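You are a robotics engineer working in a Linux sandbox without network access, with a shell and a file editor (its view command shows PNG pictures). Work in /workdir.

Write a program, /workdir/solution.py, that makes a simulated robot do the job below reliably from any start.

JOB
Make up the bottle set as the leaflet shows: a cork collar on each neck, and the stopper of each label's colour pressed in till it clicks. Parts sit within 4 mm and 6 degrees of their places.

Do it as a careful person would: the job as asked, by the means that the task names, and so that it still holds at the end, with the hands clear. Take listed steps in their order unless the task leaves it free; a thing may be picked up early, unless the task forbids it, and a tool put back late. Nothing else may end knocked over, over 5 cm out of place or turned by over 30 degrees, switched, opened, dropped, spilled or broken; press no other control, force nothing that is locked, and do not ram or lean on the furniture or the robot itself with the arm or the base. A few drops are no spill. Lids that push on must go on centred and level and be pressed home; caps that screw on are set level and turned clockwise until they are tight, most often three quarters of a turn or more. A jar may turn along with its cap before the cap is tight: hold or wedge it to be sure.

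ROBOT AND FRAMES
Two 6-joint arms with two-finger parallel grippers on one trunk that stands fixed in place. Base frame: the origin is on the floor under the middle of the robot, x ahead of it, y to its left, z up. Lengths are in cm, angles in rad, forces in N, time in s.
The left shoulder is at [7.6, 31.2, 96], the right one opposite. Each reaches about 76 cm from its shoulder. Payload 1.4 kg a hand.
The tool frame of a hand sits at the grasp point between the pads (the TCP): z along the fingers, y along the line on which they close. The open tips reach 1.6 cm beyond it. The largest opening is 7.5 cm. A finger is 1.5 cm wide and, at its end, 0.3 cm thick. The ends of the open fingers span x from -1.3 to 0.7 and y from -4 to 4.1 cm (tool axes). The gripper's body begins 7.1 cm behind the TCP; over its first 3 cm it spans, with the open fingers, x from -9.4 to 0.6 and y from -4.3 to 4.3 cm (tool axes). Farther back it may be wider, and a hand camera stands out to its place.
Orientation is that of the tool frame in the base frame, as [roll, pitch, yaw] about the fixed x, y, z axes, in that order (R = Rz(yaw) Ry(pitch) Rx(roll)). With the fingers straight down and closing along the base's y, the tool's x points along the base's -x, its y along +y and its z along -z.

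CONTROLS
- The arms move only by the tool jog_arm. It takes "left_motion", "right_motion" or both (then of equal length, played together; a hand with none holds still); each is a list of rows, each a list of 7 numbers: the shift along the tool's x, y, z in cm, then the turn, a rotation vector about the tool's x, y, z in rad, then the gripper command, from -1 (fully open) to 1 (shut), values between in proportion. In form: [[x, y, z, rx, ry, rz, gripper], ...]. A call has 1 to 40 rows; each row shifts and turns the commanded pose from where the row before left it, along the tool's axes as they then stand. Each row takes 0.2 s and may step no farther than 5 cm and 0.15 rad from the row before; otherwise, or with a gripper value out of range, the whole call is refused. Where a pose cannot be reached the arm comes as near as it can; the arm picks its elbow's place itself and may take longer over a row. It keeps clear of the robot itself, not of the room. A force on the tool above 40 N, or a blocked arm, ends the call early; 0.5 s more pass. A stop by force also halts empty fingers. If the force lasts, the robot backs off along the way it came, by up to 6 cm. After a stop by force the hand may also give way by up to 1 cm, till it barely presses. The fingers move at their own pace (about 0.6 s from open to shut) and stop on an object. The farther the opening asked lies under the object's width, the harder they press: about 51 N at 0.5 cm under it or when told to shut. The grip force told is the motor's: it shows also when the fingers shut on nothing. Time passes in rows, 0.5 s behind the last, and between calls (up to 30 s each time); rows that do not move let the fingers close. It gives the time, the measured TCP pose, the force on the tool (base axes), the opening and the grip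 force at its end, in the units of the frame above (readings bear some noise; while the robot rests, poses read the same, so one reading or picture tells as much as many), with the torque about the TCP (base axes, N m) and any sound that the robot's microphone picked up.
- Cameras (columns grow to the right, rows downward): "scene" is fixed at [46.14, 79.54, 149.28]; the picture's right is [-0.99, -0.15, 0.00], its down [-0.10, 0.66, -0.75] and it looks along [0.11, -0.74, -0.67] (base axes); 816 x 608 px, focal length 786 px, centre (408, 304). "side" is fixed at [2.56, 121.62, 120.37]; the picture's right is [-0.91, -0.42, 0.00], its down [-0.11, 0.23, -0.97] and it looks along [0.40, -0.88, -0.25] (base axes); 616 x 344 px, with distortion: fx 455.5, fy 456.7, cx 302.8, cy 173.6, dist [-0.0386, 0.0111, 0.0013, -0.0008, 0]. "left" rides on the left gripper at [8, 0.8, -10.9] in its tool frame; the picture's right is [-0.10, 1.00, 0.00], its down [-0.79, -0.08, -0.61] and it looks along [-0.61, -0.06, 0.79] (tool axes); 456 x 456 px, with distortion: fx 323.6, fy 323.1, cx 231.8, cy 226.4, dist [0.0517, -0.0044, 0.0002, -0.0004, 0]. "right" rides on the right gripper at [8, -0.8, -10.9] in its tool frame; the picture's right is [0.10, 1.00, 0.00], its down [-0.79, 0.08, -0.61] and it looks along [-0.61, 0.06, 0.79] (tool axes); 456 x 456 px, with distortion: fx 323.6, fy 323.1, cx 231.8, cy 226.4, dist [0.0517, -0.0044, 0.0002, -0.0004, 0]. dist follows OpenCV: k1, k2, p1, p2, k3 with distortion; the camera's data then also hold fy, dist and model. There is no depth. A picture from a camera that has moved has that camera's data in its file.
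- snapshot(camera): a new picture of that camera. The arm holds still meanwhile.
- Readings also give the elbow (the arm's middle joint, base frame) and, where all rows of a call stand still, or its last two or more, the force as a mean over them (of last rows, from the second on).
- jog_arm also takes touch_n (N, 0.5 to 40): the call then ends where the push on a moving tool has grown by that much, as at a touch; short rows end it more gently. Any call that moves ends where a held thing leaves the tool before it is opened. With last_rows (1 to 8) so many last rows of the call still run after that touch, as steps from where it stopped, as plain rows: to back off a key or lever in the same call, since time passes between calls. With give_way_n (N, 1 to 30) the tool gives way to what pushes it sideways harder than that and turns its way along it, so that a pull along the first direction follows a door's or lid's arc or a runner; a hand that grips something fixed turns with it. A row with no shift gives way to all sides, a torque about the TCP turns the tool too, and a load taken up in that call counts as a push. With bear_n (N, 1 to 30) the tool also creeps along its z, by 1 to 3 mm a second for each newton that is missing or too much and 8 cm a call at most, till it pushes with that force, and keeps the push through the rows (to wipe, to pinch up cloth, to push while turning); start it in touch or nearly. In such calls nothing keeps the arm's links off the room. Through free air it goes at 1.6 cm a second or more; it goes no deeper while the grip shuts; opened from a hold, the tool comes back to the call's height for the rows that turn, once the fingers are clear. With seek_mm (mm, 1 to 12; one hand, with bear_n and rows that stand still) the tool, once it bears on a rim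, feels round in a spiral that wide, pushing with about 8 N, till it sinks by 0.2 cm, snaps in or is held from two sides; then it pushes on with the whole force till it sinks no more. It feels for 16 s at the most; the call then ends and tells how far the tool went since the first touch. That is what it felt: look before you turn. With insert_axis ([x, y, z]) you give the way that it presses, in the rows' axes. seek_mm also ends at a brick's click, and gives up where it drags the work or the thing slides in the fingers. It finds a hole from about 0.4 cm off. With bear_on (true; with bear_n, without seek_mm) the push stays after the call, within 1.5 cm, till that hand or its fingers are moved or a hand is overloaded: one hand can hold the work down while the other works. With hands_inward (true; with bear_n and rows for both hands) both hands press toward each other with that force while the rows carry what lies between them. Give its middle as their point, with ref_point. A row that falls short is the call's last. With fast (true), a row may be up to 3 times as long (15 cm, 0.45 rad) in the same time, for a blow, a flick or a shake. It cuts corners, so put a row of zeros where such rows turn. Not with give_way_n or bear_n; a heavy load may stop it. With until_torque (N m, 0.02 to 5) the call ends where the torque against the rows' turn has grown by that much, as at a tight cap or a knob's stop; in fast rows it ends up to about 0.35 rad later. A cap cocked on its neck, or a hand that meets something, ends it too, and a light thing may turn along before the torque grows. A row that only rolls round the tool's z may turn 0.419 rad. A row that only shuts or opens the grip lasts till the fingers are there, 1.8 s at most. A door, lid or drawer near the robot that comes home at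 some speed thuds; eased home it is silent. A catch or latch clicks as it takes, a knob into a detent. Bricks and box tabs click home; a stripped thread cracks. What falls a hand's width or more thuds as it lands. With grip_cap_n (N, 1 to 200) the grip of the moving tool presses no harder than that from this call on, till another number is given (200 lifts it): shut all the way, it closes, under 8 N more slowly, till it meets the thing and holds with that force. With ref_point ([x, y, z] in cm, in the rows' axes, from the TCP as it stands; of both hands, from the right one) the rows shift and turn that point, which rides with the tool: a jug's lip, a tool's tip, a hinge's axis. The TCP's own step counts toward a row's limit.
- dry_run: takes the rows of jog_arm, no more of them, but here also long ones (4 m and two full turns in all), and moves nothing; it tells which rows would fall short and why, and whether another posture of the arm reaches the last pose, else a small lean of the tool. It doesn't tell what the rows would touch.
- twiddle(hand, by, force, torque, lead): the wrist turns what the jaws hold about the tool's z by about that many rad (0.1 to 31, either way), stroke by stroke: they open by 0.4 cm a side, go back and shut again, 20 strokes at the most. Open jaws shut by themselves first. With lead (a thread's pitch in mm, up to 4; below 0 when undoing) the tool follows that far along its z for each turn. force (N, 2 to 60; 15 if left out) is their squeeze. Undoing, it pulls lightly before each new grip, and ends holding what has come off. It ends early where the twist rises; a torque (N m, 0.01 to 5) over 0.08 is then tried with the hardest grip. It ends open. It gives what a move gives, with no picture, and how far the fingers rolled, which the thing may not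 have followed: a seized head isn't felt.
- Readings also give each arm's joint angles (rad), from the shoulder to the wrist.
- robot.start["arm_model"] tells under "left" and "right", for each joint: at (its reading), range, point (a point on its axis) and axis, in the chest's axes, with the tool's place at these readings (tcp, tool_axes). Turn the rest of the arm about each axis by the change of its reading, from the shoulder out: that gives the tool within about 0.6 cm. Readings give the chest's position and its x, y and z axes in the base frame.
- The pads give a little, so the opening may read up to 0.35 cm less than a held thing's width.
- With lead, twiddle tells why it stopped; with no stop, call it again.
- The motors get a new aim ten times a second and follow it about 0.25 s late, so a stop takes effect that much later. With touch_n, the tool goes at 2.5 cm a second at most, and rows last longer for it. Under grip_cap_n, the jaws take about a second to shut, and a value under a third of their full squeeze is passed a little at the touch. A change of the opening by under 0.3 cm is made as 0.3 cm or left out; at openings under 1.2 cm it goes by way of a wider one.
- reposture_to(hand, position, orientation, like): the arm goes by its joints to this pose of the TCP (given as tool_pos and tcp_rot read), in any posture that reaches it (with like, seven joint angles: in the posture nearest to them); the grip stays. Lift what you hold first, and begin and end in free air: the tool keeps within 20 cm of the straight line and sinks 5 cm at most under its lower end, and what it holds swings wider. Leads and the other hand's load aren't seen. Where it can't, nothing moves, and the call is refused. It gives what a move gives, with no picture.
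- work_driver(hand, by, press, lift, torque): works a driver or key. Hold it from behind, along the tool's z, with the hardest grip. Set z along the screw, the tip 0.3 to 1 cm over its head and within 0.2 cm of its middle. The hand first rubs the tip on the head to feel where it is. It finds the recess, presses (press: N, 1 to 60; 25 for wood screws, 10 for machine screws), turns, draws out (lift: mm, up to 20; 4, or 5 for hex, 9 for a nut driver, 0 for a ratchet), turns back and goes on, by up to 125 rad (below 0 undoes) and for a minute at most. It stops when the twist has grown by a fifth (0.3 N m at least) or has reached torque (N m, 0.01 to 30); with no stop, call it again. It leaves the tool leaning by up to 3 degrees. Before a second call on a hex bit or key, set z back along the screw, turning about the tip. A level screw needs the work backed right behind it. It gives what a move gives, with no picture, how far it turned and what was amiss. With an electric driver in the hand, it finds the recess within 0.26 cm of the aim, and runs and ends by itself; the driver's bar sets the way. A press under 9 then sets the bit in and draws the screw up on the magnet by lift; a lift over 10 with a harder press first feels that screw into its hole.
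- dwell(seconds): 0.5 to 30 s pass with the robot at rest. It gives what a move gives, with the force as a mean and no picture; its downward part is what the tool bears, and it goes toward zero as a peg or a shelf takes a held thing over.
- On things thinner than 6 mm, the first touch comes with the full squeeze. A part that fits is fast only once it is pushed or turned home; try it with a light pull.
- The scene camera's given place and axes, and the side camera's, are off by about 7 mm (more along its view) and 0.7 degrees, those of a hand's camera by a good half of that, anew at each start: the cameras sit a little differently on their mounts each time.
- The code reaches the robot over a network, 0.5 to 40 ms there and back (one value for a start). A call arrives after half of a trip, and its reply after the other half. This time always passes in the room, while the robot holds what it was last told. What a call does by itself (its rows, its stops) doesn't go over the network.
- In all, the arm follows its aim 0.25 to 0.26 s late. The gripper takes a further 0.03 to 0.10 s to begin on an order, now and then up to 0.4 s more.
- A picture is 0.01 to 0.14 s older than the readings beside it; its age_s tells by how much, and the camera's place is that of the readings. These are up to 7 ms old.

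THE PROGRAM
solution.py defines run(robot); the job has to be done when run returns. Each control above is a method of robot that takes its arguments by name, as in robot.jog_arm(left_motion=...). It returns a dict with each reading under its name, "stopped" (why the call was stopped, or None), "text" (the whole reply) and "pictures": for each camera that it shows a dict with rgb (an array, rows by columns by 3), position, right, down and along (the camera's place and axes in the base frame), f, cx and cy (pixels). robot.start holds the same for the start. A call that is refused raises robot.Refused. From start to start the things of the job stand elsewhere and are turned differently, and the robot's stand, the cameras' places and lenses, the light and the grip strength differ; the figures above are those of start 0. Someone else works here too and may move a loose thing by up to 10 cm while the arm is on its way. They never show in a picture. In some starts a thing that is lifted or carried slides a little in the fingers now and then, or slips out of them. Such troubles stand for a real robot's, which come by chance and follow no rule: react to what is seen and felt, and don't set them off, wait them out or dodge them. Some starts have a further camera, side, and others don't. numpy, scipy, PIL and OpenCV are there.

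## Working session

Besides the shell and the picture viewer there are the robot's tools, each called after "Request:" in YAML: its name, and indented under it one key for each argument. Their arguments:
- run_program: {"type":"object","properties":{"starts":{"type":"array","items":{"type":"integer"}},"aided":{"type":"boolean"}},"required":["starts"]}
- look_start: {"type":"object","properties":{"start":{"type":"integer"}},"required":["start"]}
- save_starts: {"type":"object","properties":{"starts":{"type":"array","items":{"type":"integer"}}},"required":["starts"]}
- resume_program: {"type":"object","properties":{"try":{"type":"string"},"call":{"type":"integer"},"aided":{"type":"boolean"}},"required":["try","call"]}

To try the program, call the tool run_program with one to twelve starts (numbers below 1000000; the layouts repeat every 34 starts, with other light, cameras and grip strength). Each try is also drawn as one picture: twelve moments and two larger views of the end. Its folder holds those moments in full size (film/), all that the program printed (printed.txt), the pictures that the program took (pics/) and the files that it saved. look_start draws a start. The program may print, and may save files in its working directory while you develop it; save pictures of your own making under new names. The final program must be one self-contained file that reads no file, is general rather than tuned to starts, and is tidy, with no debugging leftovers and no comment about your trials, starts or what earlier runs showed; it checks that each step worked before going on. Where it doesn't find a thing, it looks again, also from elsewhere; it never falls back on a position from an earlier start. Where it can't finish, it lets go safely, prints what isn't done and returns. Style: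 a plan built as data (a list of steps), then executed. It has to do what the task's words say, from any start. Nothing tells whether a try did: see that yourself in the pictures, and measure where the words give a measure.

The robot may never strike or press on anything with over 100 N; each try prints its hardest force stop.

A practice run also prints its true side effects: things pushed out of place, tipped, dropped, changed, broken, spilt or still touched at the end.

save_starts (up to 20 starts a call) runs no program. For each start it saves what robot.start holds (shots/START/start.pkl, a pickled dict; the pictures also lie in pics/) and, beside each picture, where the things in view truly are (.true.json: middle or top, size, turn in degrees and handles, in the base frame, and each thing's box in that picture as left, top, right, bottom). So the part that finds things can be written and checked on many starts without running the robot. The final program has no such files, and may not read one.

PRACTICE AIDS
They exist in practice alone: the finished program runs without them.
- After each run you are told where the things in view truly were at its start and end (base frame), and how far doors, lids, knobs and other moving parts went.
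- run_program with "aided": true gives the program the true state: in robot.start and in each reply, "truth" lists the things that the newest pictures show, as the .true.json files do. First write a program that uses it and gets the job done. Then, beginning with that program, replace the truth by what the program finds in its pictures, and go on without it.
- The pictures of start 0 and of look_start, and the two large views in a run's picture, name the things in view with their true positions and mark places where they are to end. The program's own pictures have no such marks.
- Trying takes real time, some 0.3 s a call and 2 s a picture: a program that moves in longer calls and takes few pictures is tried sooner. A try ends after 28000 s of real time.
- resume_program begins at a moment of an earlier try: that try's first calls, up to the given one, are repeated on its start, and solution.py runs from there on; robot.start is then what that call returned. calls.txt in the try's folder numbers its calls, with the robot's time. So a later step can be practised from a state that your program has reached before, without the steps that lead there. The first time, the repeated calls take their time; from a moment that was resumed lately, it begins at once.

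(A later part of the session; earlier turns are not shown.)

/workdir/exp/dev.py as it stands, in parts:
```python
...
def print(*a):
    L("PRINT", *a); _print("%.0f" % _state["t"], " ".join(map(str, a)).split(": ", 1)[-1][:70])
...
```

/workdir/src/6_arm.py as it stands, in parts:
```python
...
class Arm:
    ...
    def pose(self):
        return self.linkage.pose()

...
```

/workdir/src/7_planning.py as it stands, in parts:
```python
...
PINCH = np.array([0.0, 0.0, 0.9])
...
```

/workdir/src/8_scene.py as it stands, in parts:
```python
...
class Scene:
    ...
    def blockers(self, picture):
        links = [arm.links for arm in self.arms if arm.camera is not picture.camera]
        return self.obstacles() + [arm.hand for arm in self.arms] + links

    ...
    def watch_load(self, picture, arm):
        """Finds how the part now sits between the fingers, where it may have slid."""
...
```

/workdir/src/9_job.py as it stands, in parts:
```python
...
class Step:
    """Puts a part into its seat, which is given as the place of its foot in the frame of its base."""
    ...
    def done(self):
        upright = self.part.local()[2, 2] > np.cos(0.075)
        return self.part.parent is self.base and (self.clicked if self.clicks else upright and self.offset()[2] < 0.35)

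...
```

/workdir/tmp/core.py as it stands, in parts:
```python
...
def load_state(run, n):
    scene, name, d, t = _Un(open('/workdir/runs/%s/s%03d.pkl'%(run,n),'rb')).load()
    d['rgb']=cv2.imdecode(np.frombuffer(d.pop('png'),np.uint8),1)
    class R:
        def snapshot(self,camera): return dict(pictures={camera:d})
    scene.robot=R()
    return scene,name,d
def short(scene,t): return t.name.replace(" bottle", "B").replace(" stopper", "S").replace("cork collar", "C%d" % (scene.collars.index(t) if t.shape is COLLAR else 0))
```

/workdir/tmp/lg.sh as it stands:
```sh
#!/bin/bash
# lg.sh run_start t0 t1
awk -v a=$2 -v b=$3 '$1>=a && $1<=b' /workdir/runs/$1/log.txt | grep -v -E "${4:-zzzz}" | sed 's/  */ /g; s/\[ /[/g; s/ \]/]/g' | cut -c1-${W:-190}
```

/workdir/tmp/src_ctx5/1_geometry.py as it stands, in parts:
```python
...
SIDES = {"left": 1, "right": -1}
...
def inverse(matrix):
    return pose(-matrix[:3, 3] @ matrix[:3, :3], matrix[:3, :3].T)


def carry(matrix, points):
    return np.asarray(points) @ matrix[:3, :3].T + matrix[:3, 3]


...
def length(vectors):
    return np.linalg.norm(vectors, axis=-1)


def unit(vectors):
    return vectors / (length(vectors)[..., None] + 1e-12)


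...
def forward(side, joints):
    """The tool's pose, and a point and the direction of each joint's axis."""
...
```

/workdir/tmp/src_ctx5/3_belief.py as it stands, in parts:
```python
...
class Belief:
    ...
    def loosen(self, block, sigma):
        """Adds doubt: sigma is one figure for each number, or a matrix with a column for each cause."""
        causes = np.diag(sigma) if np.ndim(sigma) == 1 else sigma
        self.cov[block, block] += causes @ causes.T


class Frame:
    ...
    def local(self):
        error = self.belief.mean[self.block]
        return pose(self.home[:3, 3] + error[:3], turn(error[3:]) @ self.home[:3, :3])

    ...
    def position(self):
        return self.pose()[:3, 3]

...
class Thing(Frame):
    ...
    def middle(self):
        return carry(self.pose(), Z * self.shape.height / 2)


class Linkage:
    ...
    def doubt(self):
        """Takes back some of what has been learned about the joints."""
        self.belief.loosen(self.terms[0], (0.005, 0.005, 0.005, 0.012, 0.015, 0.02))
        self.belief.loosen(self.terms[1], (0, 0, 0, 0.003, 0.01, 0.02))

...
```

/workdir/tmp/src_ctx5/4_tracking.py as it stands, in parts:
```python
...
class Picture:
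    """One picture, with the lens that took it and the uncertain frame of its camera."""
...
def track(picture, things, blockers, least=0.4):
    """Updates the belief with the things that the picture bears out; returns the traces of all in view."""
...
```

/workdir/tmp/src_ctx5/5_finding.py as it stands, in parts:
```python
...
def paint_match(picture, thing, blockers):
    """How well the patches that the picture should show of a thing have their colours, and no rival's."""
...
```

Request:
run_program:
  starts: [0,6,7,18,19,20,21,23]
  aided: true

```text
start 0: the program ran to its end; ended at 645 s after 471 calls; force stops 0; side effects: none; picture: runs/020_start0/film.png
truly, at the start (base frame, cm): bottle stand middle [56.3, 14.0, 75.5], turned -88.0 degrees; green trial bottle middle [66.7, 22.0, 79.6], turned 125.0 degrees; cork neck collar middle [55.6, -28.6, 74.6], turned 179.0 degrees; brown trial bottle middle [46.9, 16.1, 79.6], turned -170.0 degrees; cork neck collar middle [73.4, -11.8, 74.6], turned -84.0 degrees; blue trial bottle middle [61.5, 38.7, 79.6], turned -123.0 degrees; cork neck collar middle [49.2, -18.5, 74.6], turned 67.0 degrees; clear trial bottle middle [47.9, 25.0, 79.6], turned 96.0 degrees; cork neck collar middle [41.1, -24.0, 74.6], turned -106.0 degrees; red trial stopper middle [43.3, 8.3, 75.7], turned -38.0 degrees; black trial stopper middle [65.6, 12.9, 75.7], turned 120.0 degrees; white trial stopper middle [67.2, -25.4, 75.7], turned -17.0 degrees; yellow trial stopper middle [41.1, -13.4, 75.7], turned 167.0 degrees
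truly, at the end (base frame, cm): bottle stand middle [56.2, 14.0, 75.5], turned -88.0 degrees; green trial bottle middle [55.9, 25.4, 80.4], turned 127.0 degrees; cork neck collar middle [56.8, 2.6, 83.2], turned -149.0 degrees; brown trial bottle middle [56.1, 17.8, 80.4], turned -147.0 degrees; cork neck collar middle [73.4, -11.8, 74.6], turned -84.0 degrees; blue trial bottle middle [56.4, 10.3, 80.4], turned -172.0 degrees; cork neck collar middle [56.2, 17.8, 83.2], turned 99.0 degrees; clear trial bottle middle [56.7, 2.6, 80.4], turned 78.0 degrees; cork neck collar middle [56.4, 10.2, 83.2], turned -64.0 degrees; red trial stopper middle [43.3, 8.3, 75.7], turned -38.0 degrees; black trial stopper middle [56.1, 17.8, 85.8], turned 112.0 degrees; white trial stopper middle [56.4, 10.3, 85.8], turned -19.0 degrees; yellow trial stopper middle [56.7, 2.6, 85.8], turned 159.0 degrees
298 no hand has a way for the cork collar
301 no hand has a way for the cork collar
304 no hand has a way for the cork collar
306 no hand has a way for the cork collar
309 no hand has a way for the cork collar
311 no hand has a way for the cork collar
314 no hand has a way for the cork collar
320 no hand has a way for the cork collar
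324 no hand has a way for the cork collar
326 no hand has a way for the cork collar
329 no hand has a way for the cork collar
332 no hand has a way for the cork collar
334 no hand has a way for the cork collar
337 no hand has a way for the cork collar
341 no hand has a way for the cork collar
345 no hand has a way for the cork collar
347 no hand has a way for the cork collar
350 no hand has a way for the cork collar
352 no hand has a way for the cork collar
355 no hand has a way for the cork collar
358 no hand has a way for the cork collar
362 no hand has a way for the cork collar
366 no hand has a way for the cork collar
368 no hand has a way for the cork collar
371 no hand has a way for the cork collar
373 no hand has a way for the cork collar
376 no hand has a way for the cork collar
378 no hand has a way for the cork collar
439 the fingers did not close on the white stopper
599 no hand has a way for the cork collar
603 no hand has a way for the cork collar
605 no hand has a way for the cork collar
608 no hand has a way for the cork collar
610 no hand has a way for the cork collar
613 no hand has a way for the cork collar
616 no hand has a way for the cork collar
620 no hand has a way for the cork collar
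624 no hand has a way for the cork collar
626 no hand has a way for the cork collar
629 no hand has a way for the cork collar
631 no hand has a way for the cork collar
634 no hand has a way for the cork collar
636 no hand has a way for the cork collar
645 put a collar on the green bottle
645 press the red stopper into the green bottle
end t=645 looks=81 cpu=95

start 6: the program ran to its end; ended at 555 s after 416 calls; force stops 0; side effects: none; picture: runs/020_start6/film.png
truly, at the start (base frame, cm): bottle stand middle [43.0, 20.0, 75.5], turned -90.0 degrees; green trial bottle middle [33.8, 23.8, 79.6], turned -7.0 degrees; cork neck collar middle [26.8, 16.9, 74.6], turned 65.0 degrees; brown trial bottle middle [31.2, 53.9, 79.6], turned 171.0 degrees; cork neck collar middle [49.8, -16.8, 74.6], turned 114.0 degrees; blue trial bottle middle [34.1, 35.5, 79.6], turned 85.0 degrees; cork neck collar middle [52.7, 9.0, 74.6], turned 51.0 degrees; clear trial bottle middle [51.5, 29.7, 79.6], turned 134.0 degrees; cork neck collar middle [34.7, -20.2, 74.6], turned 30.0 degrees; red trial stopper middle [62.8, -17.8, 75.7], turned 149.0 degrees; black trial stopper middle [27.5, -10.5, 75.7], turned 98.0 degrees; white trial stopper middle [51.7, -23.0, 75.7], turned 102.0 degrees; yellow trial stopper middle [51.8, 21.4, 75.7], turned -39.0 degrees; stopper holder middle [40.0, -3.5, 75.2], turned -90.0 degrees
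truly, at the end (base frame, cm): bottle stand middle [43.0, 20.0, 75.5], turned -90.0 degrees; green trial bottle middle [43.0, 31.4, 80.4], turned 3.0 degrees; cork neck collar middle [43.0, 31.4, 83.2], turned 134.0 degrees; brown trial bottle middle [42.9, 23.8, 80.4], turned 131.0 degrees; cork neck collar middle [43.1, 16.3, 83.2], turned -175.0 degrees; blue trial bottle middle [43.0, 16.3, 80.4], turned 74.0 degrees; cork neck collar middle [43.1, 23.8, 83.2], turned 12.0 degrees; clear trial bottle middle [43.0, 8.6, 80.4], turned 104.0 degrees; cork neck collar middle [43.0, 8.7, 83.2], turned 41.0 degrees; red trial stopper middle [43.0, 31.4, 85.8], turned -121.0 degrees; black trial stopper middle [42.9, 23.8, 85.8], turned 159.0 degrees; white trial stopper middle [43.0, 16.3, 85.8], turned 142.0 degrees; yellow trial stopper middle [43.0, 8.6, 85.8], turned 1.0 degrees
end t=554 looks=86 cpu=61

start 7: the program ran to its end; ended at 527 s after 406 calls; force stops 0; side effects: none; picture: runs/020_start7/film.png
truly, at the start (base frame, cm): bottle stand middle [34.0, 8.3, 75.5], turned 80.0 degrees; green trial bottle middle [55.7, 13.5, 79.6], turned 85.0 degrees; cork neck collar middle [52.4, -28.4, 74.6], turned 103.0 degrees; brown trial bottle middle [47.1, 18.9, 79.6], turned -135.0 degrees; cork neck collar middle [59.8, -10.5, 74.6], turned 166.0 degrees; blue trial bottle middle [41.8, 35.3, 79.6], turned 142.0 degrees; cork neck collar middle [56.3, -2.4, 74.6], turned 177.0 degrees; clear trial bottle middle [28.9, 42.7, 79.6], turned -54.0 degrees; cork neck collar middle [46.4, -2.6, 74.6], turned 53.0 degrees; red trial stopper middle [45.7, -20.4, 75.7], turned 1.0 degrees; black trial stopper middle [36.2, -35.6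, 75.7], turned -165.0 degrees; white trial stopper middle [44.7, -32.8, 75.7], turned 53.0 degrees; yellow trial stopper middle [30.2, -20.3, 75.7], turned -50.0 degrees; stopper holder middle [40.0, -13.5, 75.2], turned -90.0 degrees
truly, at the end (base frame, cm): bottle stand middle [34.0, 8.4, 75.5], turned 80.0 degrees; green trial bottle middle [32.0, -2.8, 80.4], turned 55.0 degrees; cork neck collar middle [32.0, -2.7, 83.2], turned 143.0 degrees; brown trial bottle middle [33.2, 4.6, 80.4], turned -126.0 degrees; cork neck collar middle [33.3, 4.7, 83.2], turned -165.0 degrees; blue trial bottle middle [34.6, 12.0, 80.4], turned 132.0 degrees; cork neck collar middle [35.8, 19.7, 83.2], turned -143.0 degrees; clear trial bottle middle [35.8, 19.6, 80.4], turned -85.0 degrees; cork neck collar middle [34.7, 11.9, 83.2], turned 72.0 degrees; red trial stopper middle [32.0, -2.8, 85.8], turned 81.0 degrees; black trial stopper middle [33.2, 4.6, 85.8], turned -104.0 degrees; white trial stopper middle [34.6, 12.0, 85.8], turned 113.0 degrees; yellow trial stopper middle [35.8, 19.6, 85.8], turned -1.0 degrees; stopper holder middle [40.0, -13.5, 75.2], turned -90.0 degrees
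end t=527 looks=80 cpu=53

start 18: the program ran to its end; ended at 674 s after 499 calls; force stops 0; side effects: none; picture: runs/020_start18/film.png
truly, at the start (base frame, cm): bottle stand middle [35.9, 13.7, 75.5], turned -95.0 degrees; green trial bottle middle [28.9, 38.8, 79.6], turned 38.0 degrees; cork neck collar middle [52.6, -25.3, 74.6], turned 111.0 degrees; brown trial bottle middle [48.4, 16.6, 79.6], turned -125.0 degrees; cork neck collar middle [25.2, -4.8, 74.6], turned 177.0 degrees; blue trial bottle middle [36.9, 40.3, 79.6], turned -174.0 degrees; cork neck collar middle [40.1, -22.3, 74.6], turned -83.0 degrees; clear trial bottle middle [21.3, 32.0, 79.6], turned 148.0 degrees; cork neck collar middle [34.3, -29.4, 74.6], turned 70.0 degrees; red trial stopper middle [49.1, -3.6, 75.7], turned -21.0 degrees; black trial stopper middle [26.9, -21.4, 75.7], turned 0.0 degrees; white trial stopper middle [23.1, -40.6, 75.7], turned -168.0 degrees; yellow trial stopper middle [46.2, -20.5, 75.7], turned -13.0 degrees; stopper holder middle [30.0, -13.5, 75.2], turned -90.0 degrees; leaflet middle [64.9, 4.1, 87.3], turned -96.0 degrees
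truly, at the end (base frame, cm): bottle stand middle [35.9, 13.7, 75.5], turned -95.0 degrees; green trial bottle middle [36.8, 25.1, 80.4], turned -21.0 degrees; cork neck collar middle [35.5, 9.9, 83.2], turned 162.0 degrees; brown trial bottle middle [36.2, 17.5, 80.4], turned -112.0 degrees; cork neck collar middle [36.8, 25.3, 83.2], turned -117.0 degrees; blue trial bottle middle [35.5, 9.9, 80.4], turned 131.0 degrees; cork neck collar middle [36.2, 17.6, 83.2], turned -39.0 degrees; clear trial bottle middle [34.8, 2.3, 80.4], turned 120.0 degrees; cork neck collar middle [34.8, 2.4, 83.2], turned 115.0 degrees; red trial stopper middle [36.8, 25.1, 85.8], turned 24.0 degrees; black trial stopper middle [36.2, 17.5, 85.8], turned 55.0 degrees; white trial stopper middle [35.5, 9.9, 85.8], turned 27.0 degrees; yellow trial stopper middle [34.8, 2.3, 85.8], turned 22.0 degrees; stopper holder middle [30.0, -13.5, 75.2], turned -90.0 degrees
48 the clear bottle is not to be seen
61 the clear bottle is not to be seen
83 the clear bottle slipped from the left hand
98 the clear bottle is not to be seen
111 the clear bottle is not to be seen
124 the clear bottle is not to be seen
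137 the clear bottle is not to be seen
end t=674 looks=99 cpu=110

start 19: the program ran to its end; ended at 528 s after 393 calls; force stops 0; side effects: none; picture: runs/020_start19/film.png
truly, at the start (base frame, cm): bottle stand middle [48.9, 5.3, 75.5], turned -89.0 degrees; green trial bottle middle [60.1, 2.3, 79.6], turned -86.0 degrees; cork neck collar middle [47.1, -29.7, 74.6], turned 145.0 degrees; brown trial bottle middle [62.4, 12.2, 79.6], turned 176.0 degrees; cork neck collar middle [30.4, -37.0, 74.6], turned 2.0 degrees; blue trial bottle middle [39.5, 39.9, 79.6], turned -57.0 degrees; cork neck collar middle [41.1, -42.2, 74.6], turned 149.0 degrees; clear trial bottle middle [38.4, 22.9, 79.6], turned 111.0 degrees; cork neck collar middle [67.4, -22.6, 74.6], turned 179.0 degrees; red trial stopper middle [58.9, -5.2, 75.7], turned 73.0 degrees; black trial stopper middle [35.0, 8.9, 75.7], turned 101.0 degrees; white trial stopper middle [31.6, -11.8, 75.7], turned 179.0 degrees; yellow trial stopper middle [37.1, 2.4, 75.7], turned 97.0 degrees; stopper holder middle [45.0, -18.5, 75.2], turned -90.0 degrees
truly, at the end (base frame, cm): bottle stand middle [48.9, 5.3, 75.5], turned -89.0 degrees; green trial bottle middle [48.7, 16.7, 80.4], turned -45.0 degrees; cork neck collar middle [48.8, 9.2, 83.2], turned -174.0 degrees; brown trial bottle middle [48.8, 9.2, 80.4], turned -174.0 degrees; cork neck collar middle [48.9, 1.5, 83.2], turned 93.0 degrees; blue trial bottle middle [48.9, 1.6, 80.4], turned -127.0 degrees; cork neck collar middle [49.0, -6.0, 83.2], turned -170.0 degrees; clear trial bottle middle [49.0, -6.1, 80.4], turned 84.0 degrees; cork neck collar middle [48.6, 16.8, 83.2], turned -139.0 degrees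; red trial stopper middle [48.7, 16.7, 85.8], turned 44.0 degrees; black trial stopper middle [48.8, 9.2, 85.8], turned 111.0 degrees; white trial stopper middle [48.9, 1.6, 85.8], turned -151.0 degrees; yellow trial stopper middle [49.0, -6.1, 85.8], turned 78.0 degrees; stopper holder middle [45.0, -18.5, 75.2], turned -90.0 degrees
end t=528 looks=81 cpu=63

start 20: the program ran to its end; ended at 540 s after 413 calls; force stops 0; side effects: none; picture: runs/020_start20/film.png
truly, at the start (base frame, cm): bottle stand middle [54.2, 13.4, 75.5], turned 118.0 degrees; green trial bottle middle [31.8, 24.8, 79.6], turned 101.0 degrees; cork neck collar middle [33.9, -22.2, 74.6], turned 158.0 degrees; brown trial bottle middle [63.5, 35.0, 79.6], turned 126.0 degrees; cork neck collar middle [31.9, -30.8, 74.6], turned -173.0 degrees; blue trial bottle middle [39.5, 24.8, 79.6], turned 85.0 degrees; cork neck collar middle [55.5, -17.7, 74.6], turned -21.0 degrees; clear trial bottle middle [57.3, 46.9, 79.6], turned -5.0 degrees; cork neck collar middle [54.1, -30.8, 74.6], turned 25.0 degrees; red trial stopper middle [31.8, 1.6, 75.7], turned 2.0 degrees; black trial stopper middle [41.2, -16.4, 75.7], turned 74.0 degrees; white trial stopper middle [48.9, -19.9, 75.7], turned 137.0 degrees; yellow trial stopper middle [35.6, 12.5, 75.7], turned -73.0 degrees; stopper holder middle [45.0, -8.5, 75.2], turned -90.0 degrees
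truly, at the end (base frame, cm): bottle stand middle [54.3, 13.3, 75.5], turned 118.0 degrees; green trial bottle middle [59.6, 3.2, 80.4], turned 140.0 degrees; cork neck collar middle [52.3, 16.8, 83.2], turned -151.0 degrees; brown trial bottle middle [56.0, 9.9, 80.4], turned 94.0 degrees; cork neck collar middle [59.7, 3.2, 83.2], turned -146.0 degrees; blue trial bottle middle [52.4, 16.7, 80.4], turned 54.0 degrees; cork neck collar middle [48.9, 23.4, 83.2], turned 39.0 degrees; clear trial bottle middle [48.8, 23.4, 80.4], turned -56.0 degrees; cork neck collar middle [56.1, 10.0, 83.2], turned 63.0 degrees; red trial stopper middle [59.6, 3.2, 85.8], turned 40.0 degrees; black trial stopper middle [56.0, 9.9, 85.8], turned 102.0 degrees; white trial stopper middle [52.4, 16.7, 85.8], turned 177.0 degrees; yellow trial stopper middle [48.8, 23.4, 85.8], turned -44.0 degrees
end t=540 looks=86 cpu=59

start 21: the program ran to its end; ended at 563 s after 429 calls; force stops 0; side effects: none; picture: runs/020_start21/film.png
truly, at the start (base frame, cm): bottle stand middle [50.6, 10.8, 75.5], turned -177.0 degrees; green trial bottle middle [44.8, 32.7, 79.6], turned -138.0 degrees; cork neck collar middle [40.0, -7.7, 74.6], turned 48.0 degrees; brown trial bottle middle [62.3, 22.5, 79.6], turned -70.0 degrees; cork neck collar middle [53.1, -43.0, 74.6], turned 158.0 degrees; blue trial bottle middle [55.6, -9.0, 79.6], turned 45.0 degrees; cork neck collar middle [64.9, -6.0, 74.6], turned -105.0 degrees; clear trial bottle middle [36.0, 26.9, 79.6], turned -56.0 degrees; cork neck collar middle [50.4, -35.5, 74.6], turned 17.0 degrees; red trial stopper middle [47.5, -16.1, 75.7], turned -94.0 degrees; black trial stopper middle [39.6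, -15.2, 75.7], turned 36.0 degrees; white trial stopper middle [37.9, -37.7, 75.7], turned 26.0 degrees; yellow trial stopper middle [55.1, -0.5, 75.7], turned 62.0 degrees; stopper holder middle [50.0, -28.5, 75.2], turned -90.0 degrees
truly, at the end (base frame, cm): bottle stand middle [50.6, 10.8, 75.5], turned -177.0 degrees; green trial bottle middle [62.1, 11.4, 80.4], turned -155.0 degrees; cork neck collar middle [54.3, 11.0, 83.2], turned 82.0 degrees; brown trial bottle middle [54.3, 11.0, 80.4], turned -76.0 degrees; cork neck collar middle [39.1, 10.1, 83.2], turned -129.0 degrees; blue trial bottle middle [46.9, 10.6, 80.4], turned 68.0 degrees; cork neck collar middle [62.2, 11.3, 83.2], turned -71.0 degrees; clear trial bottle middle [39.2, 10.1, 80.4], turned -72.0 degrees; cork neck collar middle [46.9, 10.7, 83.2], turned 0.0 degrees; red trial stopper middle [62.1, 11.4, 85.8], turned -61.0 degrees; black trial stopper middle [54.3, 11.0, 85.8], turned 58.0 degrees; white trial stopper middle [46.9, 10.6, 85.8], turned 88.0 degrees; yellow trial stopper middle [39.2, 10.1, 85.8], turned 55.0 degrees; stopper holder middle [50.0, -28.5, 75.2], turned -90.0 degrees
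end t=563 looks=87 cpu=59

start 23: the program ran to its end; ended at 565 s after 413 calls; force stops 0; side effects: none; picture: runs/020_start23/film.png
truly, at the start (base frame, cm): bottle stand middle [29.5, 7.6, 75.5], turned 122.0 degrees; green trial bottle middle [21.3, 46.7, 79.6], turned 169.0 degrees; cork neck collar middle [49.2, -27.4, 74.6], turned -37.0 degrees; brown trial bottle middle [22.9, 32.4, 79.6], turned 65.0 degrees; cork neck collar middle [30.5, -29.0, 74.6], turned 151.0 degrees; blue trial bottle middle [45.2, 23.4, 79.6], turned -100.0 degrees; cork neck collar middle [22.4, -27.9, 74.6], turned 179.0 degrees; clear trial bottle middle [45.2, 32.4, 79.6], turned -136.0 degrees; cork neck collar middle [46.3, -6.1, 74.6], turned -144.0 degrees; red trial stopper middle [51.1, 4.4, 75.7], turned -80.0 degrees; black trial stopper middle [52.1, -38.2, 75.7], turned 44.0 degrees; white trial stopper middle [19.0, -18.3, 75.7], turned -10.0 degrees; yellow trial stopper middle [43.4, -38.8, 75.7], turned 136.0 degrees; stopper holder middle [35.0, -18.5, 75.2], turned -90.0 degrees; leaflet middle [69.6, -4.6, 87.3], turned -88.0 degrees
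truly, at the end (base frame, cm): bottle stand middle [29.2, 7.5, 75.5], turned 122.0 degrees; green trial bottle middle [35.3, -2.1, 80.4], turned 40.0 degrees; cork neck collar middle [27.3, 10.6, 83.2], turned 25.0 degrees; brown trial bottle middle [31.2, 4.2, 80.4], turned 28.0 degrees; cork neck collar middle [35.3, -2.1, 83.2], turned 144.0 degrees; blue trial bottle middle [27.2, 10.7, 80.4], turned -148.0 degrees; cork neck collar middle [31.3, 4.3, 83.2], turned 112.0 degrees; clear trial bottle middle [23.1, 17.0, 80.4], turned -113.0 degrees; cork neck collar middle [23.0, 17.1, 83.2], turned -111.0 degrees; red trial stopper middle [35.3, -2.1, 85.8], turned -97.0 degrees; black trial stopper middle [31.2, 4.2, 85.8], turned 106.0 degrees; white trial stopper middle [27.2, 10.7, 85.8], turned -57.0 degrees; yellow trial stopper middle [23.1, 17.0, 85.8], turned -133.0 degrees; stopper holder middle [35.0, -18.5, 75.2], turned -90.0 degrees
478 the right arm stopped: it fell short
end t=564 looks=83 cpu=69
```

```bash
cd /workdir && export OMP_NUM_THREADS=1 OPENBLAS_NUM_THREADS=1
cat > tmp/k4.py <<'EOF'
exec(open('/workdir/tmp/core.py').read())
rows=[]
for f in glob.glob('/workdir/runs/020_*/rec.pkl'):
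    for r in pickle.load(open(f,'rb')):
        if r['tag']=='press':
            tool,p,a=forward(SIDES[r['arm']],r['q'])
            tau=-0.01*np.cross(a,tool[:3,3]-p)@r['F']-a@r['M']
            rows.append((*tau,*(r['c']-r['q'])))
r=np.array(rows)
for j in range(6):
    A=np.c_[r[:,j],np.ones(len(r))]; k=np.linalg.lstsq(A,r[:,6+j],rcond=None)[0]; print(j,1/k[0],k[1],np.std(A@k-r[:,6+j]),len(r),np.ptp(r[:,j]))
EOF
python3 tmp/k4.py; for s in 0 6 7 18 19 20 21 23; do awk '/VISIT press.*held/{p=1; match($0,/pitch -?[0-9]+/); printf "\n%s ", substr($0,RSTART,RLENGTH)} /VISIT.*take/{p=0} p && /press off/{last=$0; if ($0 !~ /arg 0/) {match($0,/arg [0-9.]+/); a=substr($0,RSTART,RLENGTH)}} p && /ease off/{match($0,/off \[[^]]*\]/); printf "%s %s", a, substr($0,RSTART,RLENGTH)}' runs/020_start$s/log.txt; done | sort -k2 -n | tail -14
```

```text
0 329.6237745830397 0.0007110255273256703 0.002238304297162933 278 2.162570000000001
1 81.00650911057906 -0.0051535944123478035 0.011295331743638181 278 13.604540148869859
2 102.15929150060386 0.0023978345818252435 0.010698374278717017 278 9.401551560517772
3 65.23250099283582 0.0042285557548556 0.028151427135505187 278 4.418629997910191
4 10.196185548610393 0.0006776538208361007 0.012046086665596277 278 3.464349303888405
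5 50.37241821174586 0.0004576748116781086 0.003877920358426763 278 0.6598528354400233
pitch 25 arg 16 off [-0.05  0.01  0.04]
pitch 26 arg 16 off [ 0.06 -0.01  0.  ]
pitch 30 arg 1.5 off [ 21.43 -10.96 -10.13]
pitch 30 arg 16 off [ 0.01 -0.   -0.  ]
pitch 30 arg 21 off [-0.05  0.15 -0.01]
pitch 35 arg 11 off [-0.07 -0.02  0.02]
pitch 35 arg 21 off [-0.07  0.08 -0.02]
pitch 35 arg 21 off [-0.13 -0.15  0.03]
pitch 35 arg 21 off [-0.21 -0.03  0.  ]
pitch 35 arg 21 off [0.13 0.36 0.01]
pitch 40 arg 21 off [-0.19  0.41  0.  ]
pitch 45 arg 11 off [-0.11  0.02 -0.02]
pitch 45 arg 16 off [-0.46 -0.83  0.05]
pitch 109 arg 1.5 off [11.13 -9.72 -9.24]
```

```bash
cd /workdir && W=200 tmp/lg.sh 020_start18 20 160 "glide|set_open|hold" | head -60
```

```text
 22.1 look 3 left stand:0.79 brownB:0.85 blueB:0.66 
 33.7 look 5 right yellowS:0.70 C0:0.71 C2:0.76 C3:0.82 
 40.5 look 7 left greenB:0.83 blueB:0.66 clearB:0.46 
 40.5 VISIT stand the clear bottle in its hole left take pitch -15 cost 0.5 open 6.4 at [21.26 31.91 74.] q [0.06 0.24 2.44 0.68 1.65 -0.35] cpu 15
 47.9 look 8 left stand:0.82 greenB:0.87 blueB:0.76 clearB:0.21! 
 47.9 PRINT stand the clear bottle in its hole: the clear bottle is not to be seen
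 55.0 VISIT stand the clear bottle in its hole left take pitch -15 cost 0.5 open 6.4 at [21.27 31.92 74.] q [0.06 0.24 2.44 0.69 1.65 -0.35] cpu 18
 60.8 look 10 left stand:0.80 greenB:0.87 blueB:0.76 clearB:0.17! 
 60.8 PRINT stand the clear bottle in its hole: the clear bottle is not to be seen
 67.8 VISIT stand the clear bottle in its hole left take pitch -15 cost 0.5 open 6.4 at [21.28 31.92 74.] q [0.06 0.24 2.44 0.69 1.65 -0.35] cpu 21
 73.6 look 12 left stand:0.80 greenB:0.88 blueB:0.75 clearB:0.20 
 77.4 look 13 left clearB:0.45 
 83.1 TEXT t: 83.1 | left_tool_pos: [23.68, 31.29, 89.34] | left_tcp_rot: [-3.138, -0.236, 2.737] | left_contact_force: [0.1, -0.1, -0.4] | left_torque: [0.01, 0.04, 0.0] | left_gripper_width: 2.42 | 
 83.1 left [] stopped in row 6 (left hand): the held thing left the tool; the commanded pose is now the measured one
 83.1 PRINT stand the clear bottle in its hole: the clear bottle slipped from the left hand
 91.0 VISIT stand the clear bottle in its hole left take pitch -5 cost 0.0 open 6.4 at [22.98 31.22 74.] q [0.05 0.12 2.51 0.58 1.6 -0.37] cpu 26
 97.5 look 15 left stand:0.83 greenB:0.87 brownB:0.88 blueB:0.72 clearB:0.52! 
 97.5 PRINT stand the clear bottle in its hole: the clear bottle is not to be seen
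 105.1 VISIT stand the clear bottle in its hole left take pitch -5 cost 0.0 open 6.4 at [22.97 31.22 74.] q [0.05 0.12 2.51 0.58 1.6 -0.37] cpu 29
 110.6 look 17 left stand:0.84 greenB:0.90 brownB:0.88 blueB:0.73 clearB:0.53! 
 110.6 PRINT stand the clear bottle in its hole: the clear bottle is not to be seen
 118.2 VISIT stand the clear bottle in its hole left take pitch -5 cost 0.0 open 6.4 at [22.97 31.22 74.] q [0.05 0.12 2.51 0.58 1.6 -0.37] cpu 33
 123.7 look 19 left stand:0.84 greenB:0.88 brownB:0.88 blueB:0.72 clearB:0.53! 
 123.7 PRINT stand the clear bottle in its hole: the clear bottle is not to be seen
 131.3 VISIT stand the clear bottle in its hole left take pitch -5 cost 0.0 open 6.4 at [22.97 31.22 74.] q [0.05 0.12 2.51 0.58 1.6 -0.37] cpu 36
 136.8 look 21 left stand:0.84 greenB:0.88 brownB:0.88 blueB:0.71 clearB:0.52! 
 136.8 PRINT stand the clear bottle in its hole: the clear bottle is not to be seen
 140.7 VISIT stand the blue bottle in its hole left take pitch 15 cost 0.0 open 6.4 at [36.87 40.24 74.] q [-0.32 0.32 2.2 0.34 1.59 -0.04] cpu 38
 144.0 look 22 left blueB:0.73 
 149.1 look 23 left greenB:0.79 blueB:0.62 
 154.9 look 24 left blueB:0.80 
 154.9 VISIT stand the blue bottle in its hole left held pitch 15 cost 0.0 open 6.4 at [35.6 9.82 74.8] q [0.62 0.41 2.02 0.42 1.57 -0.05] cpu 43
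```

```bash
cd /workdir && cat tmp/ov.py; python3 tmp/ov.py 020_start18 7 8 14 15
```

```text
import sys,cv2,numpy as np,glob
d='/workdir/runs/'+sys.argv[1]
ims=[cv2.imread('%s/o%03d.jpg'%(d,int(k))) for k in sys.argv[2:]]
n=1 if len(ims)==1 else 2 if len(ims)<=4 else 3
h=max(i.shape[0] for i in ims);w=max(i.shape[1] for i in ims)
ims=[np.pad(i,((0,h-i.shape[0]),(0,w-i.shape[1]),(0,0))) for i in ims]
while len(ims)%n: ims.append(ims[0]*0)
M=np.vstack([np.hstack(ims[k:k+n]) for k in range(0,len(ims),n)]);s=min(1,1300/M.shape[1])
cv2.imwrite('/workdir/tmp/a.png',cv2.resize(M,None,fx=s,fy=s,interpolation=cv2.INTER_AREA))
```

View /workdir/tmp/a.png

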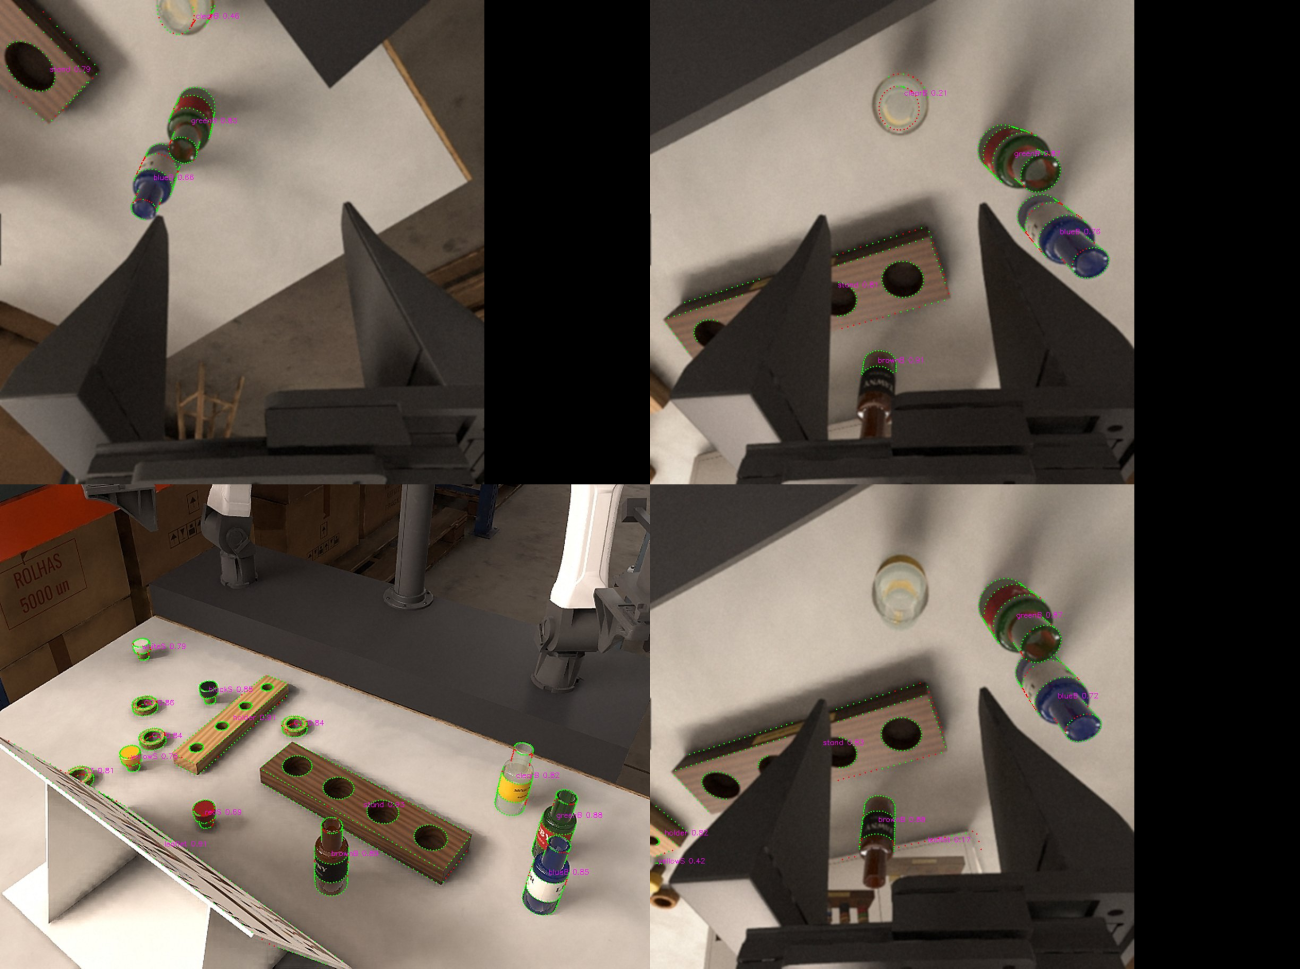

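```bash
cd /workdir && export OMP_NUM_THREADS=1 OPENBLAS_NUM_THREADS=1; cat > tmp/k4.py <<'EOF'
exec(open('/workdir/tmp/core.py').read())
for f in sorted(glob.glob('/workdir/runs/020_*/rec.pkl')):
  for arm in SIDES:
    rows=[]
    for r in pickle.load(open(f,'rb')):
        if r['tag']=='press' and r['arm']==arm:
            tool,p,a=forward(SIDES[r['arm']],r['q'])
            tau=-0.01*np.cross(a,tool[:3,3]-p)@r['F']-a@r['M']
            rows.append((*tau,*(r['c']-r['q']),r['F'][2],r['t']))
    r=np.array(rows)
    if len(r)<10: continue
    out=[]
    for j in (1,2,3):
        A=np.c_[r[:,j],np.ones(len(r))]; k=np.linalg.lstsq(A,r[:,6+j],rcond=None)[0]; out+=[1/k[0],1e3*np.std(A@k-r[:,6+j]),np.ptp(r[:,j])]
    print(f[14:25],arm,np.array(out).round(1))
    if 'start20' in f or 'start19' in f: print(np.c_[r[:,3],r[:,9],r[:,12:]][r[:,12]>8].round(3)[:10])
EOF
python3 tmp/k4.py; grep -B9 "ease off \[-0.46 -0.83" runs/020_*/log.txt | cut -d- -f2- | cut -c1-150
```

```text
020_start0/ left [ 85.4  13.1  10.5 108.1  11.6   7.   52.9  32.7   3.2]
020_start18 left [ 83.4   5.2   5.9 101.8   6.3   6.8  38.6  17.4   2.1]
020_start18 right [ 84.4  10.5   8.3 124.7   8.2   7.2 386.4   8.2   3. ]
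020_start19 left [ 86.3  10.2  10.6 110.    9.8   8.  131.1  17.    3.1]
[[  0.785   0.03   11.1   414.5  ]
 [  0.256   0.045  13.7   415.8  ]
 [  1.053   0.011  10.8   457.3  ]
 [  1.438   0.021  16.4   458.6  ]
 [  1.291   0.035  20.3   459.9  ]]
020_start19 right [101.2  10.6   9.  135.8   9.    6.6  97.3  21.4   3.7]
[[  0.817   0.011  10.6   373.   ]
 [  0.603   0.022  15.4   374.3  ]
 [  1.587   0.092   9.7   507.9  ]]
020_start20 left [ 79.1  11.4  13.  106.7  12.3   8.7  44.9  39.2   3.8]
[[  2.62    0.031   9.    412.4  ]
 [  0.175   0.06    9.    413.7  ]
 [ -0.484   0.088  13.4   415.1  ]
 [  1.612   0.126  20.2   416.4  ]
 [  1.834   0.052  12.4   454.7  ]
 [  1.428   0.077  15.2   456.   ]
 [  0.628   0.045   8.2   491.2  ]
 [  1.368   0.089  12.5   492.5  ]
 [  1.863   0.164  16.6   493.8  ]
 [ -0.691   0.007   8.1   525.7  ]]
020_start21 left [76.7  9.4 12.1 98.3 10.4  8.1 48.1 36.8  3.3]
020_start21 right [107.1   9.2   7.6 140.2   5.8   6.4  97.   16.1   3.5]
020_start23 left [72.1  8.3  9.5 82.1  7.8  5.7 74.9 16.7  2. ]
020_start23 right [ 78.8  11.1   9.9  91.   10.6   7.3 110.9  14.7   2.3]
020_start6/ left [ 77.2   6.3  10.2  88.5   7.2   7.1 474.7   8.5   2. ]
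020_start6/ right [ 77.6  21.5  11.8 103.3  15.6   8.3 139.6  43.8   3.8]
020_start7/ left [ 83.8   4.2   4.2 102.6   6.5   4.6  32.7  11.3   1.3]
020_start7/ right [ 82.1  13.4  12.  105.8  11.9   8.7 259.2  16.5   4.4]
 486.4      line_up off [-0.22 -0.23  3.13] F [ 0.9 -0.2  0.8] c-q [-4 -2 -3 20  0  0] w 3.0
 486.4       miss [ 0.06 -0.01]
 488.4      sink off [0.18 0.12 0.72] F [-1.8  1.2  2.2] c-q [-2 22 -4  1  2  1] w 3.0
 489.9      glide err [0.26 0.02 0.25] 0.7deg F [-0.4 -0.9  4.1] off [-0.13 -0.27  0.15]
 491.2      press off [-0.24 -0.18  0.03] F [-2.1  0.8  8.2] c-q [-3 44 32 45  2 -6] arg 6 w 3.0
 492.5      press off [-0.24 -0.17 -0.1 ] F [-1.7  0.2 12.5] c-q [-3 72 52 89 -1 -5] arg 11 w 3.0
 493.8     left ['heard: snap'] None
 493.8      press off [-0.35 -0.5  -0.34] F [-2.4  0.9 16.6] c-q [ -2  96  63 164  -6  -5] arg 16 w 3.0
 495.1      press off [-0.49 -0.77  0.07] F [-1.9  1.3 -0.9] c-q [-1  2 -5 43  0 -6] arg 0 w 3.0
0.46 -0.83  0.05] F [-1.1  0.  -0.9] c-q [ 1 -2 -3  2  3  1] w 3.0
```

```bash
cd /workdir && export OMP_NUM_THREADS=1 OPENBLAS_NUM_THREADS=1; cat > tmp/t9.py <<'EOF'
exec(open('/workdir/tmp/core.py').read())
from multiprocessing import Pool
def one(a):
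    run,n=a
    scene,name,d=load_state(run,n)
    pic=Picture(d,scene.cameras[name]); b=scene.belief; loads=[a.load for a in scene.arms]
    out=[]
    for arm in scene.arms:
        if arm.load and arm.name==name:
            m,c=b.mean.copy(),b.cov.copy(); part=arm.load; down=-arm.pose()[2,:3]; swing=np.r_[np.cross(Y,part.local()[:3,3]-PINCH),Y]; res=[]
            for slide,angle in ((0.08,0.012),(0.6,0.15)):
                b.mean,b.cov=m.copy(),c.copy()
                b.loosen(part.block,np.c_[np.r_[down*slide,0,0,0],np.r_[X*slide/2,0,0,0],swing*angle])
                tr=track(pic,[part],scene.blockers(pic)).get(part); res+=[tr.support if tr else 0, carry(part.local(),Z*0)]
            out.append(('held',run,n,short(scene,part),res[0],res[2],length(res[1]-res[3])))
            b.mean,b.cov=m,c; scene.watch_load(pic,arm)
    st=[t for t in scene.things if t.sightings and t is not scene.leaflet and t not in loads]
    m,c=b.mean.copy(),b.cov.copy()
    t0=track(pic,st,scene.blockers(pic)); p0={t:inverse(pic.camera.pose())@t.pose() for t in t0}
    info={t:(paint_match(pic,t,scene.blockers(pic)),np.degrees(np.arccos(abs(unit(pic.camera.position()-t.middle())@t.pose()[:3,2]))),length(pic.camera.position()-t.middle())) for t in t0}
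    b.mean,b.cov=m.copy(),c.copy()
    if pic.camera.parent: pic.camera.parent.doubt()
    t1=track(pic,st,scene.blockers(pic))
    for t in t0:
        if t in t1: out.append(('st',run,n,short(scene,t),t0[t].support,t1[t].support,length(p0[t][:3,3]-(inverse(pic.camera.pose())@t.pose())[:3,3]),t0[t].share,t0[t].weights.sum(),*info[t],bool(t.parent),name))
    return out
if __name__=='__main__':
    jobs=[(f.split('/')[3],int(f[-7:-4])) for f in sorted(glob.glob('/workdir/runs/%s_*/s0*.pkl'%sys.argv[1]))]
    with Pool(2) as p: res=sum(p.map(one,jobs,8),[])
    pickle.dump(res,open('/workdir/tmp/t9.pkl','wb'))
EOF
time python3 tmp/t9.py 020 && cat > tmp/t9b.py <<'EOF'
import pickle,numpy as np
np.set_printoptions(precision=2,suppress=True,linewidth=170)
R=pickle.load(open('/workdir/tmp/t9.pkl','rb'))
kind=lambda n:'C' if n[0]=='C' else n
H=[r for r in R if r[0]=='held']
for k in sorted({kind(r[3]) for r in H}):
    v=np.array([r[4:] for r in H if kind(r[3])==k]); print('held',k,len(v),np.percentile(v[:,0],[0,10,50]),'gain',np.percentile(v[:,1]-v[:,0],[50,90,100]),'move',np.percentile(v[:,2],[50,90,100]))
S=[r for r in R if r[0]=='st' and r[7]>0.5 and r[10]<65]
for k in sorted({(kind(r[3]),r[12]) for r in S}):
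    v=np.array([r[4:12] for r in S if (kind(r[3]),r[12])==k]); print(k,len(v),np.percentile(v[:,0],[0,2,10,50]),'gain',np.percentile(v[:,1]-v[:,0],[50,98,100]),'paint',np.percentile(v[:,5],[0,2,10,50]))
v=np.array([r[4:12] for r in S if r[3]=='clearB' and not r[12]])
for a in range(0,60,8): 
    w=v[(v[:,6]>=a)&(v[:,6]<a+8)]
    if len(w): print(a,len(w),np.percentile(w[:,0],[0,50]),np.percentile(w[:,5],[0,50]))
print([ (r[1][4:],r[2],r[3],round(r[4],2),round(r[5],2),round(r[6],2),round(r[7],2)) for r in R if r[0]=='st' and r[5]-r[4]>0.12 and r[7]>0.2][:40])
EOF
python3 tmp/t9b.py | sed 's/np.float[0-9]*//g'
```

```text
held C 100 [0.53 0.58 0.72] gain [0.   0.02 0.17] move [0.03 0.16 1.8 ]
held blackS 24 [0.72 0.73 0.83] gain [-0.    0.01  0.02] move [0.01 0.06 0.09]
held blueB 24 [0.7  0.72 0.81] gain [0.   0.02 0.02] move [0.02 0.04 0.2 ]
held brownB 24 [0.58 0.81 0.87] gain [0.   0.01 0.24] move [0.01 0.04 0.28]
held clearB 24 [0.62 0.7  0.77] gain [0.   0.02 0.04] move [0.02 0.05 0.12]
held greenB 24 [0.72 0.77 0.87] gain [0.01 0.03 0.09] move [0.02 0.07 0.21]
held redS 24 [0.54 0.69 0.79] gain [0.   0.   0.05] move [0.02 0.05 0.06]
held whiteS 30 [0.49 0.56 0.7 ] gain [0.   0.15 0.23] move [0.06 0.46 0.96]
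held yellowS 24 [0.65 0.75 0.78] gain [-0.    0.    0.01] move [0.01 0.04 0.05]
('C', False) 384 [0.58 0.63 0.69 0.8 ] gain [0.   0.02 0.05] paint [0.   0.25 0.88 0.99]
('C', True) 305 [0.29 0.51 0.63 0.76] gain [0.   0.02 0.03] paint [0.04 0.92 0.97 1.  ]
('blackS', False) 112 [0.52 0.54 0.67 0.79] gain [0.   0.02 0.04] paint [0.   0.1  0.43 0.92]
('blackS', True) 35 [0.6  0.62 0.69 0.82] gain [0.   0.01 0.02] paint [0.08 0.09 0.38 0.6 ]
('blueB', False) 55 [0.62 0.66 0.71 0.81] gain [0.   0.02 0.07] paint [0.69 0.77 0.86 0.95]
('blueB', True) 154 [0.58 0.62 0.71 0.8 ] gain [0.   0.03 0.06] paint [0.   0.01 0.4  0.75]
('brownB', False) 50 [0.64 0.75 0.77 0.86] gain [0.   0.01 0.01] paint [0.68 0.72 0.88 0.99]
('brownB', True) 152 [0.62 0.65 0.71 0.79] gain [0.   0.02 0.04] paint [0.39 0.6  0.72 0.94]
('clearB', False) 46 [0.17 0.2  0.49 0.66] gain [0.   0.03 0.06] paint [0.   0.24 0.48 1.  ]
('clearB', True) 97 [0.35 0.47 0.56 0.68] gain [0.   0.02 0.04] paint [0.05 0.51 0.67 0.92]
('greenB', False) 59 [0.74 0.75 0.78 0.85] gain [0.   0.02 0.02] paint [0.21 0.25 0.51 0.93]
('greenB', True) 116 [0.63 0.65 0.71 0.79] gain [-0.    0.02  0.04] paint [0.   0.07 0.39 0.82]
('holder', False) 137 [0.63 0.74 0.81 0.9 ] gain [-0.    0.01  0.01] paint [0.   0.09 0.53 0.85]
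('redS', False) 165 [0.47 0.51 0.6  0.72] gain [0.   0.03 0.04] paint [0.1  0.42 0.57 0.91]
('redS', True) 22 [0.62 0.63 0.64 0.75] gain [0.   0.02 0.02] paint [0.6  0.6  0.6  0.94]
('stand', False) 79 [0.77 0.79 0.83 0.91] gain [0.   0.01 0.01] paint [0.34 0.6  0.81 0.98]
('whiteS', False) 102 [0.   0.46 0.56 0.74] gain [0.   0.05 0.15] paint [0.04 0.26 0.83 0.97]
('whiteS', True) 49 [0.27 0.45 0.6  0.74] gain [0.   0.06 0.07] paint [0.81 0.81 0.87 0.97]
('yellowS', False) 114 [0.53 0.55 0.67 0.77] gain [0.   0.02 0.1 ] paint [0.41 0.45 0.55 0.77]
('yellowS', True) 29 [0.47 0.51 0.6  0.7 ] gain [0.   0.03 0.03] paint [0.43 0.45 0.49 0.81]
0 3 [0.17 0.2 ] [0. 1.]
8 4 [0.52 0.52] [0.27 0.28]
16 3 [0.45 0.53] [0.63 0.79]
24 7 [0.65 0.67] [0.92 0.99]
32 6 [0.62 0.65] [0.97 1.  ]
40 9 [0.49 0.7 ] [1. 1.]
48 10 [0.6  0.71] [0.98 1.  ]
56 4 [0.59 0.69] [0.93 1.  ]
[('start0', 44, 'yellowS', (0.46), (0.68), (0.03), (0.4)), ('start0', 68, 'whiteS', (0.37), (0.51), (0.07), (1.0)), ('start0', 74, 'blueB', (0.63), (0.79), (0.01), (0.22)), ('start18', 81, 'whiteS', (0.46), (0.6), (0.46), (1.0)), ('start20', 51, 'whiteS', (0.5), (0.65), (0.05), (0.27)), ('start23', 82, 'clearB', (0.69), (0.82), (0.16), (0.44)), ('start6', 44, 'clearB', (0.64), (0.77), (0.03), (0.21)), ('start7', 32, 'whiteS', (0.14), (0.51), (0.07), (0.29))]
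real	3m14.032s
user	6m22.242s
sys	0m1.341s
```

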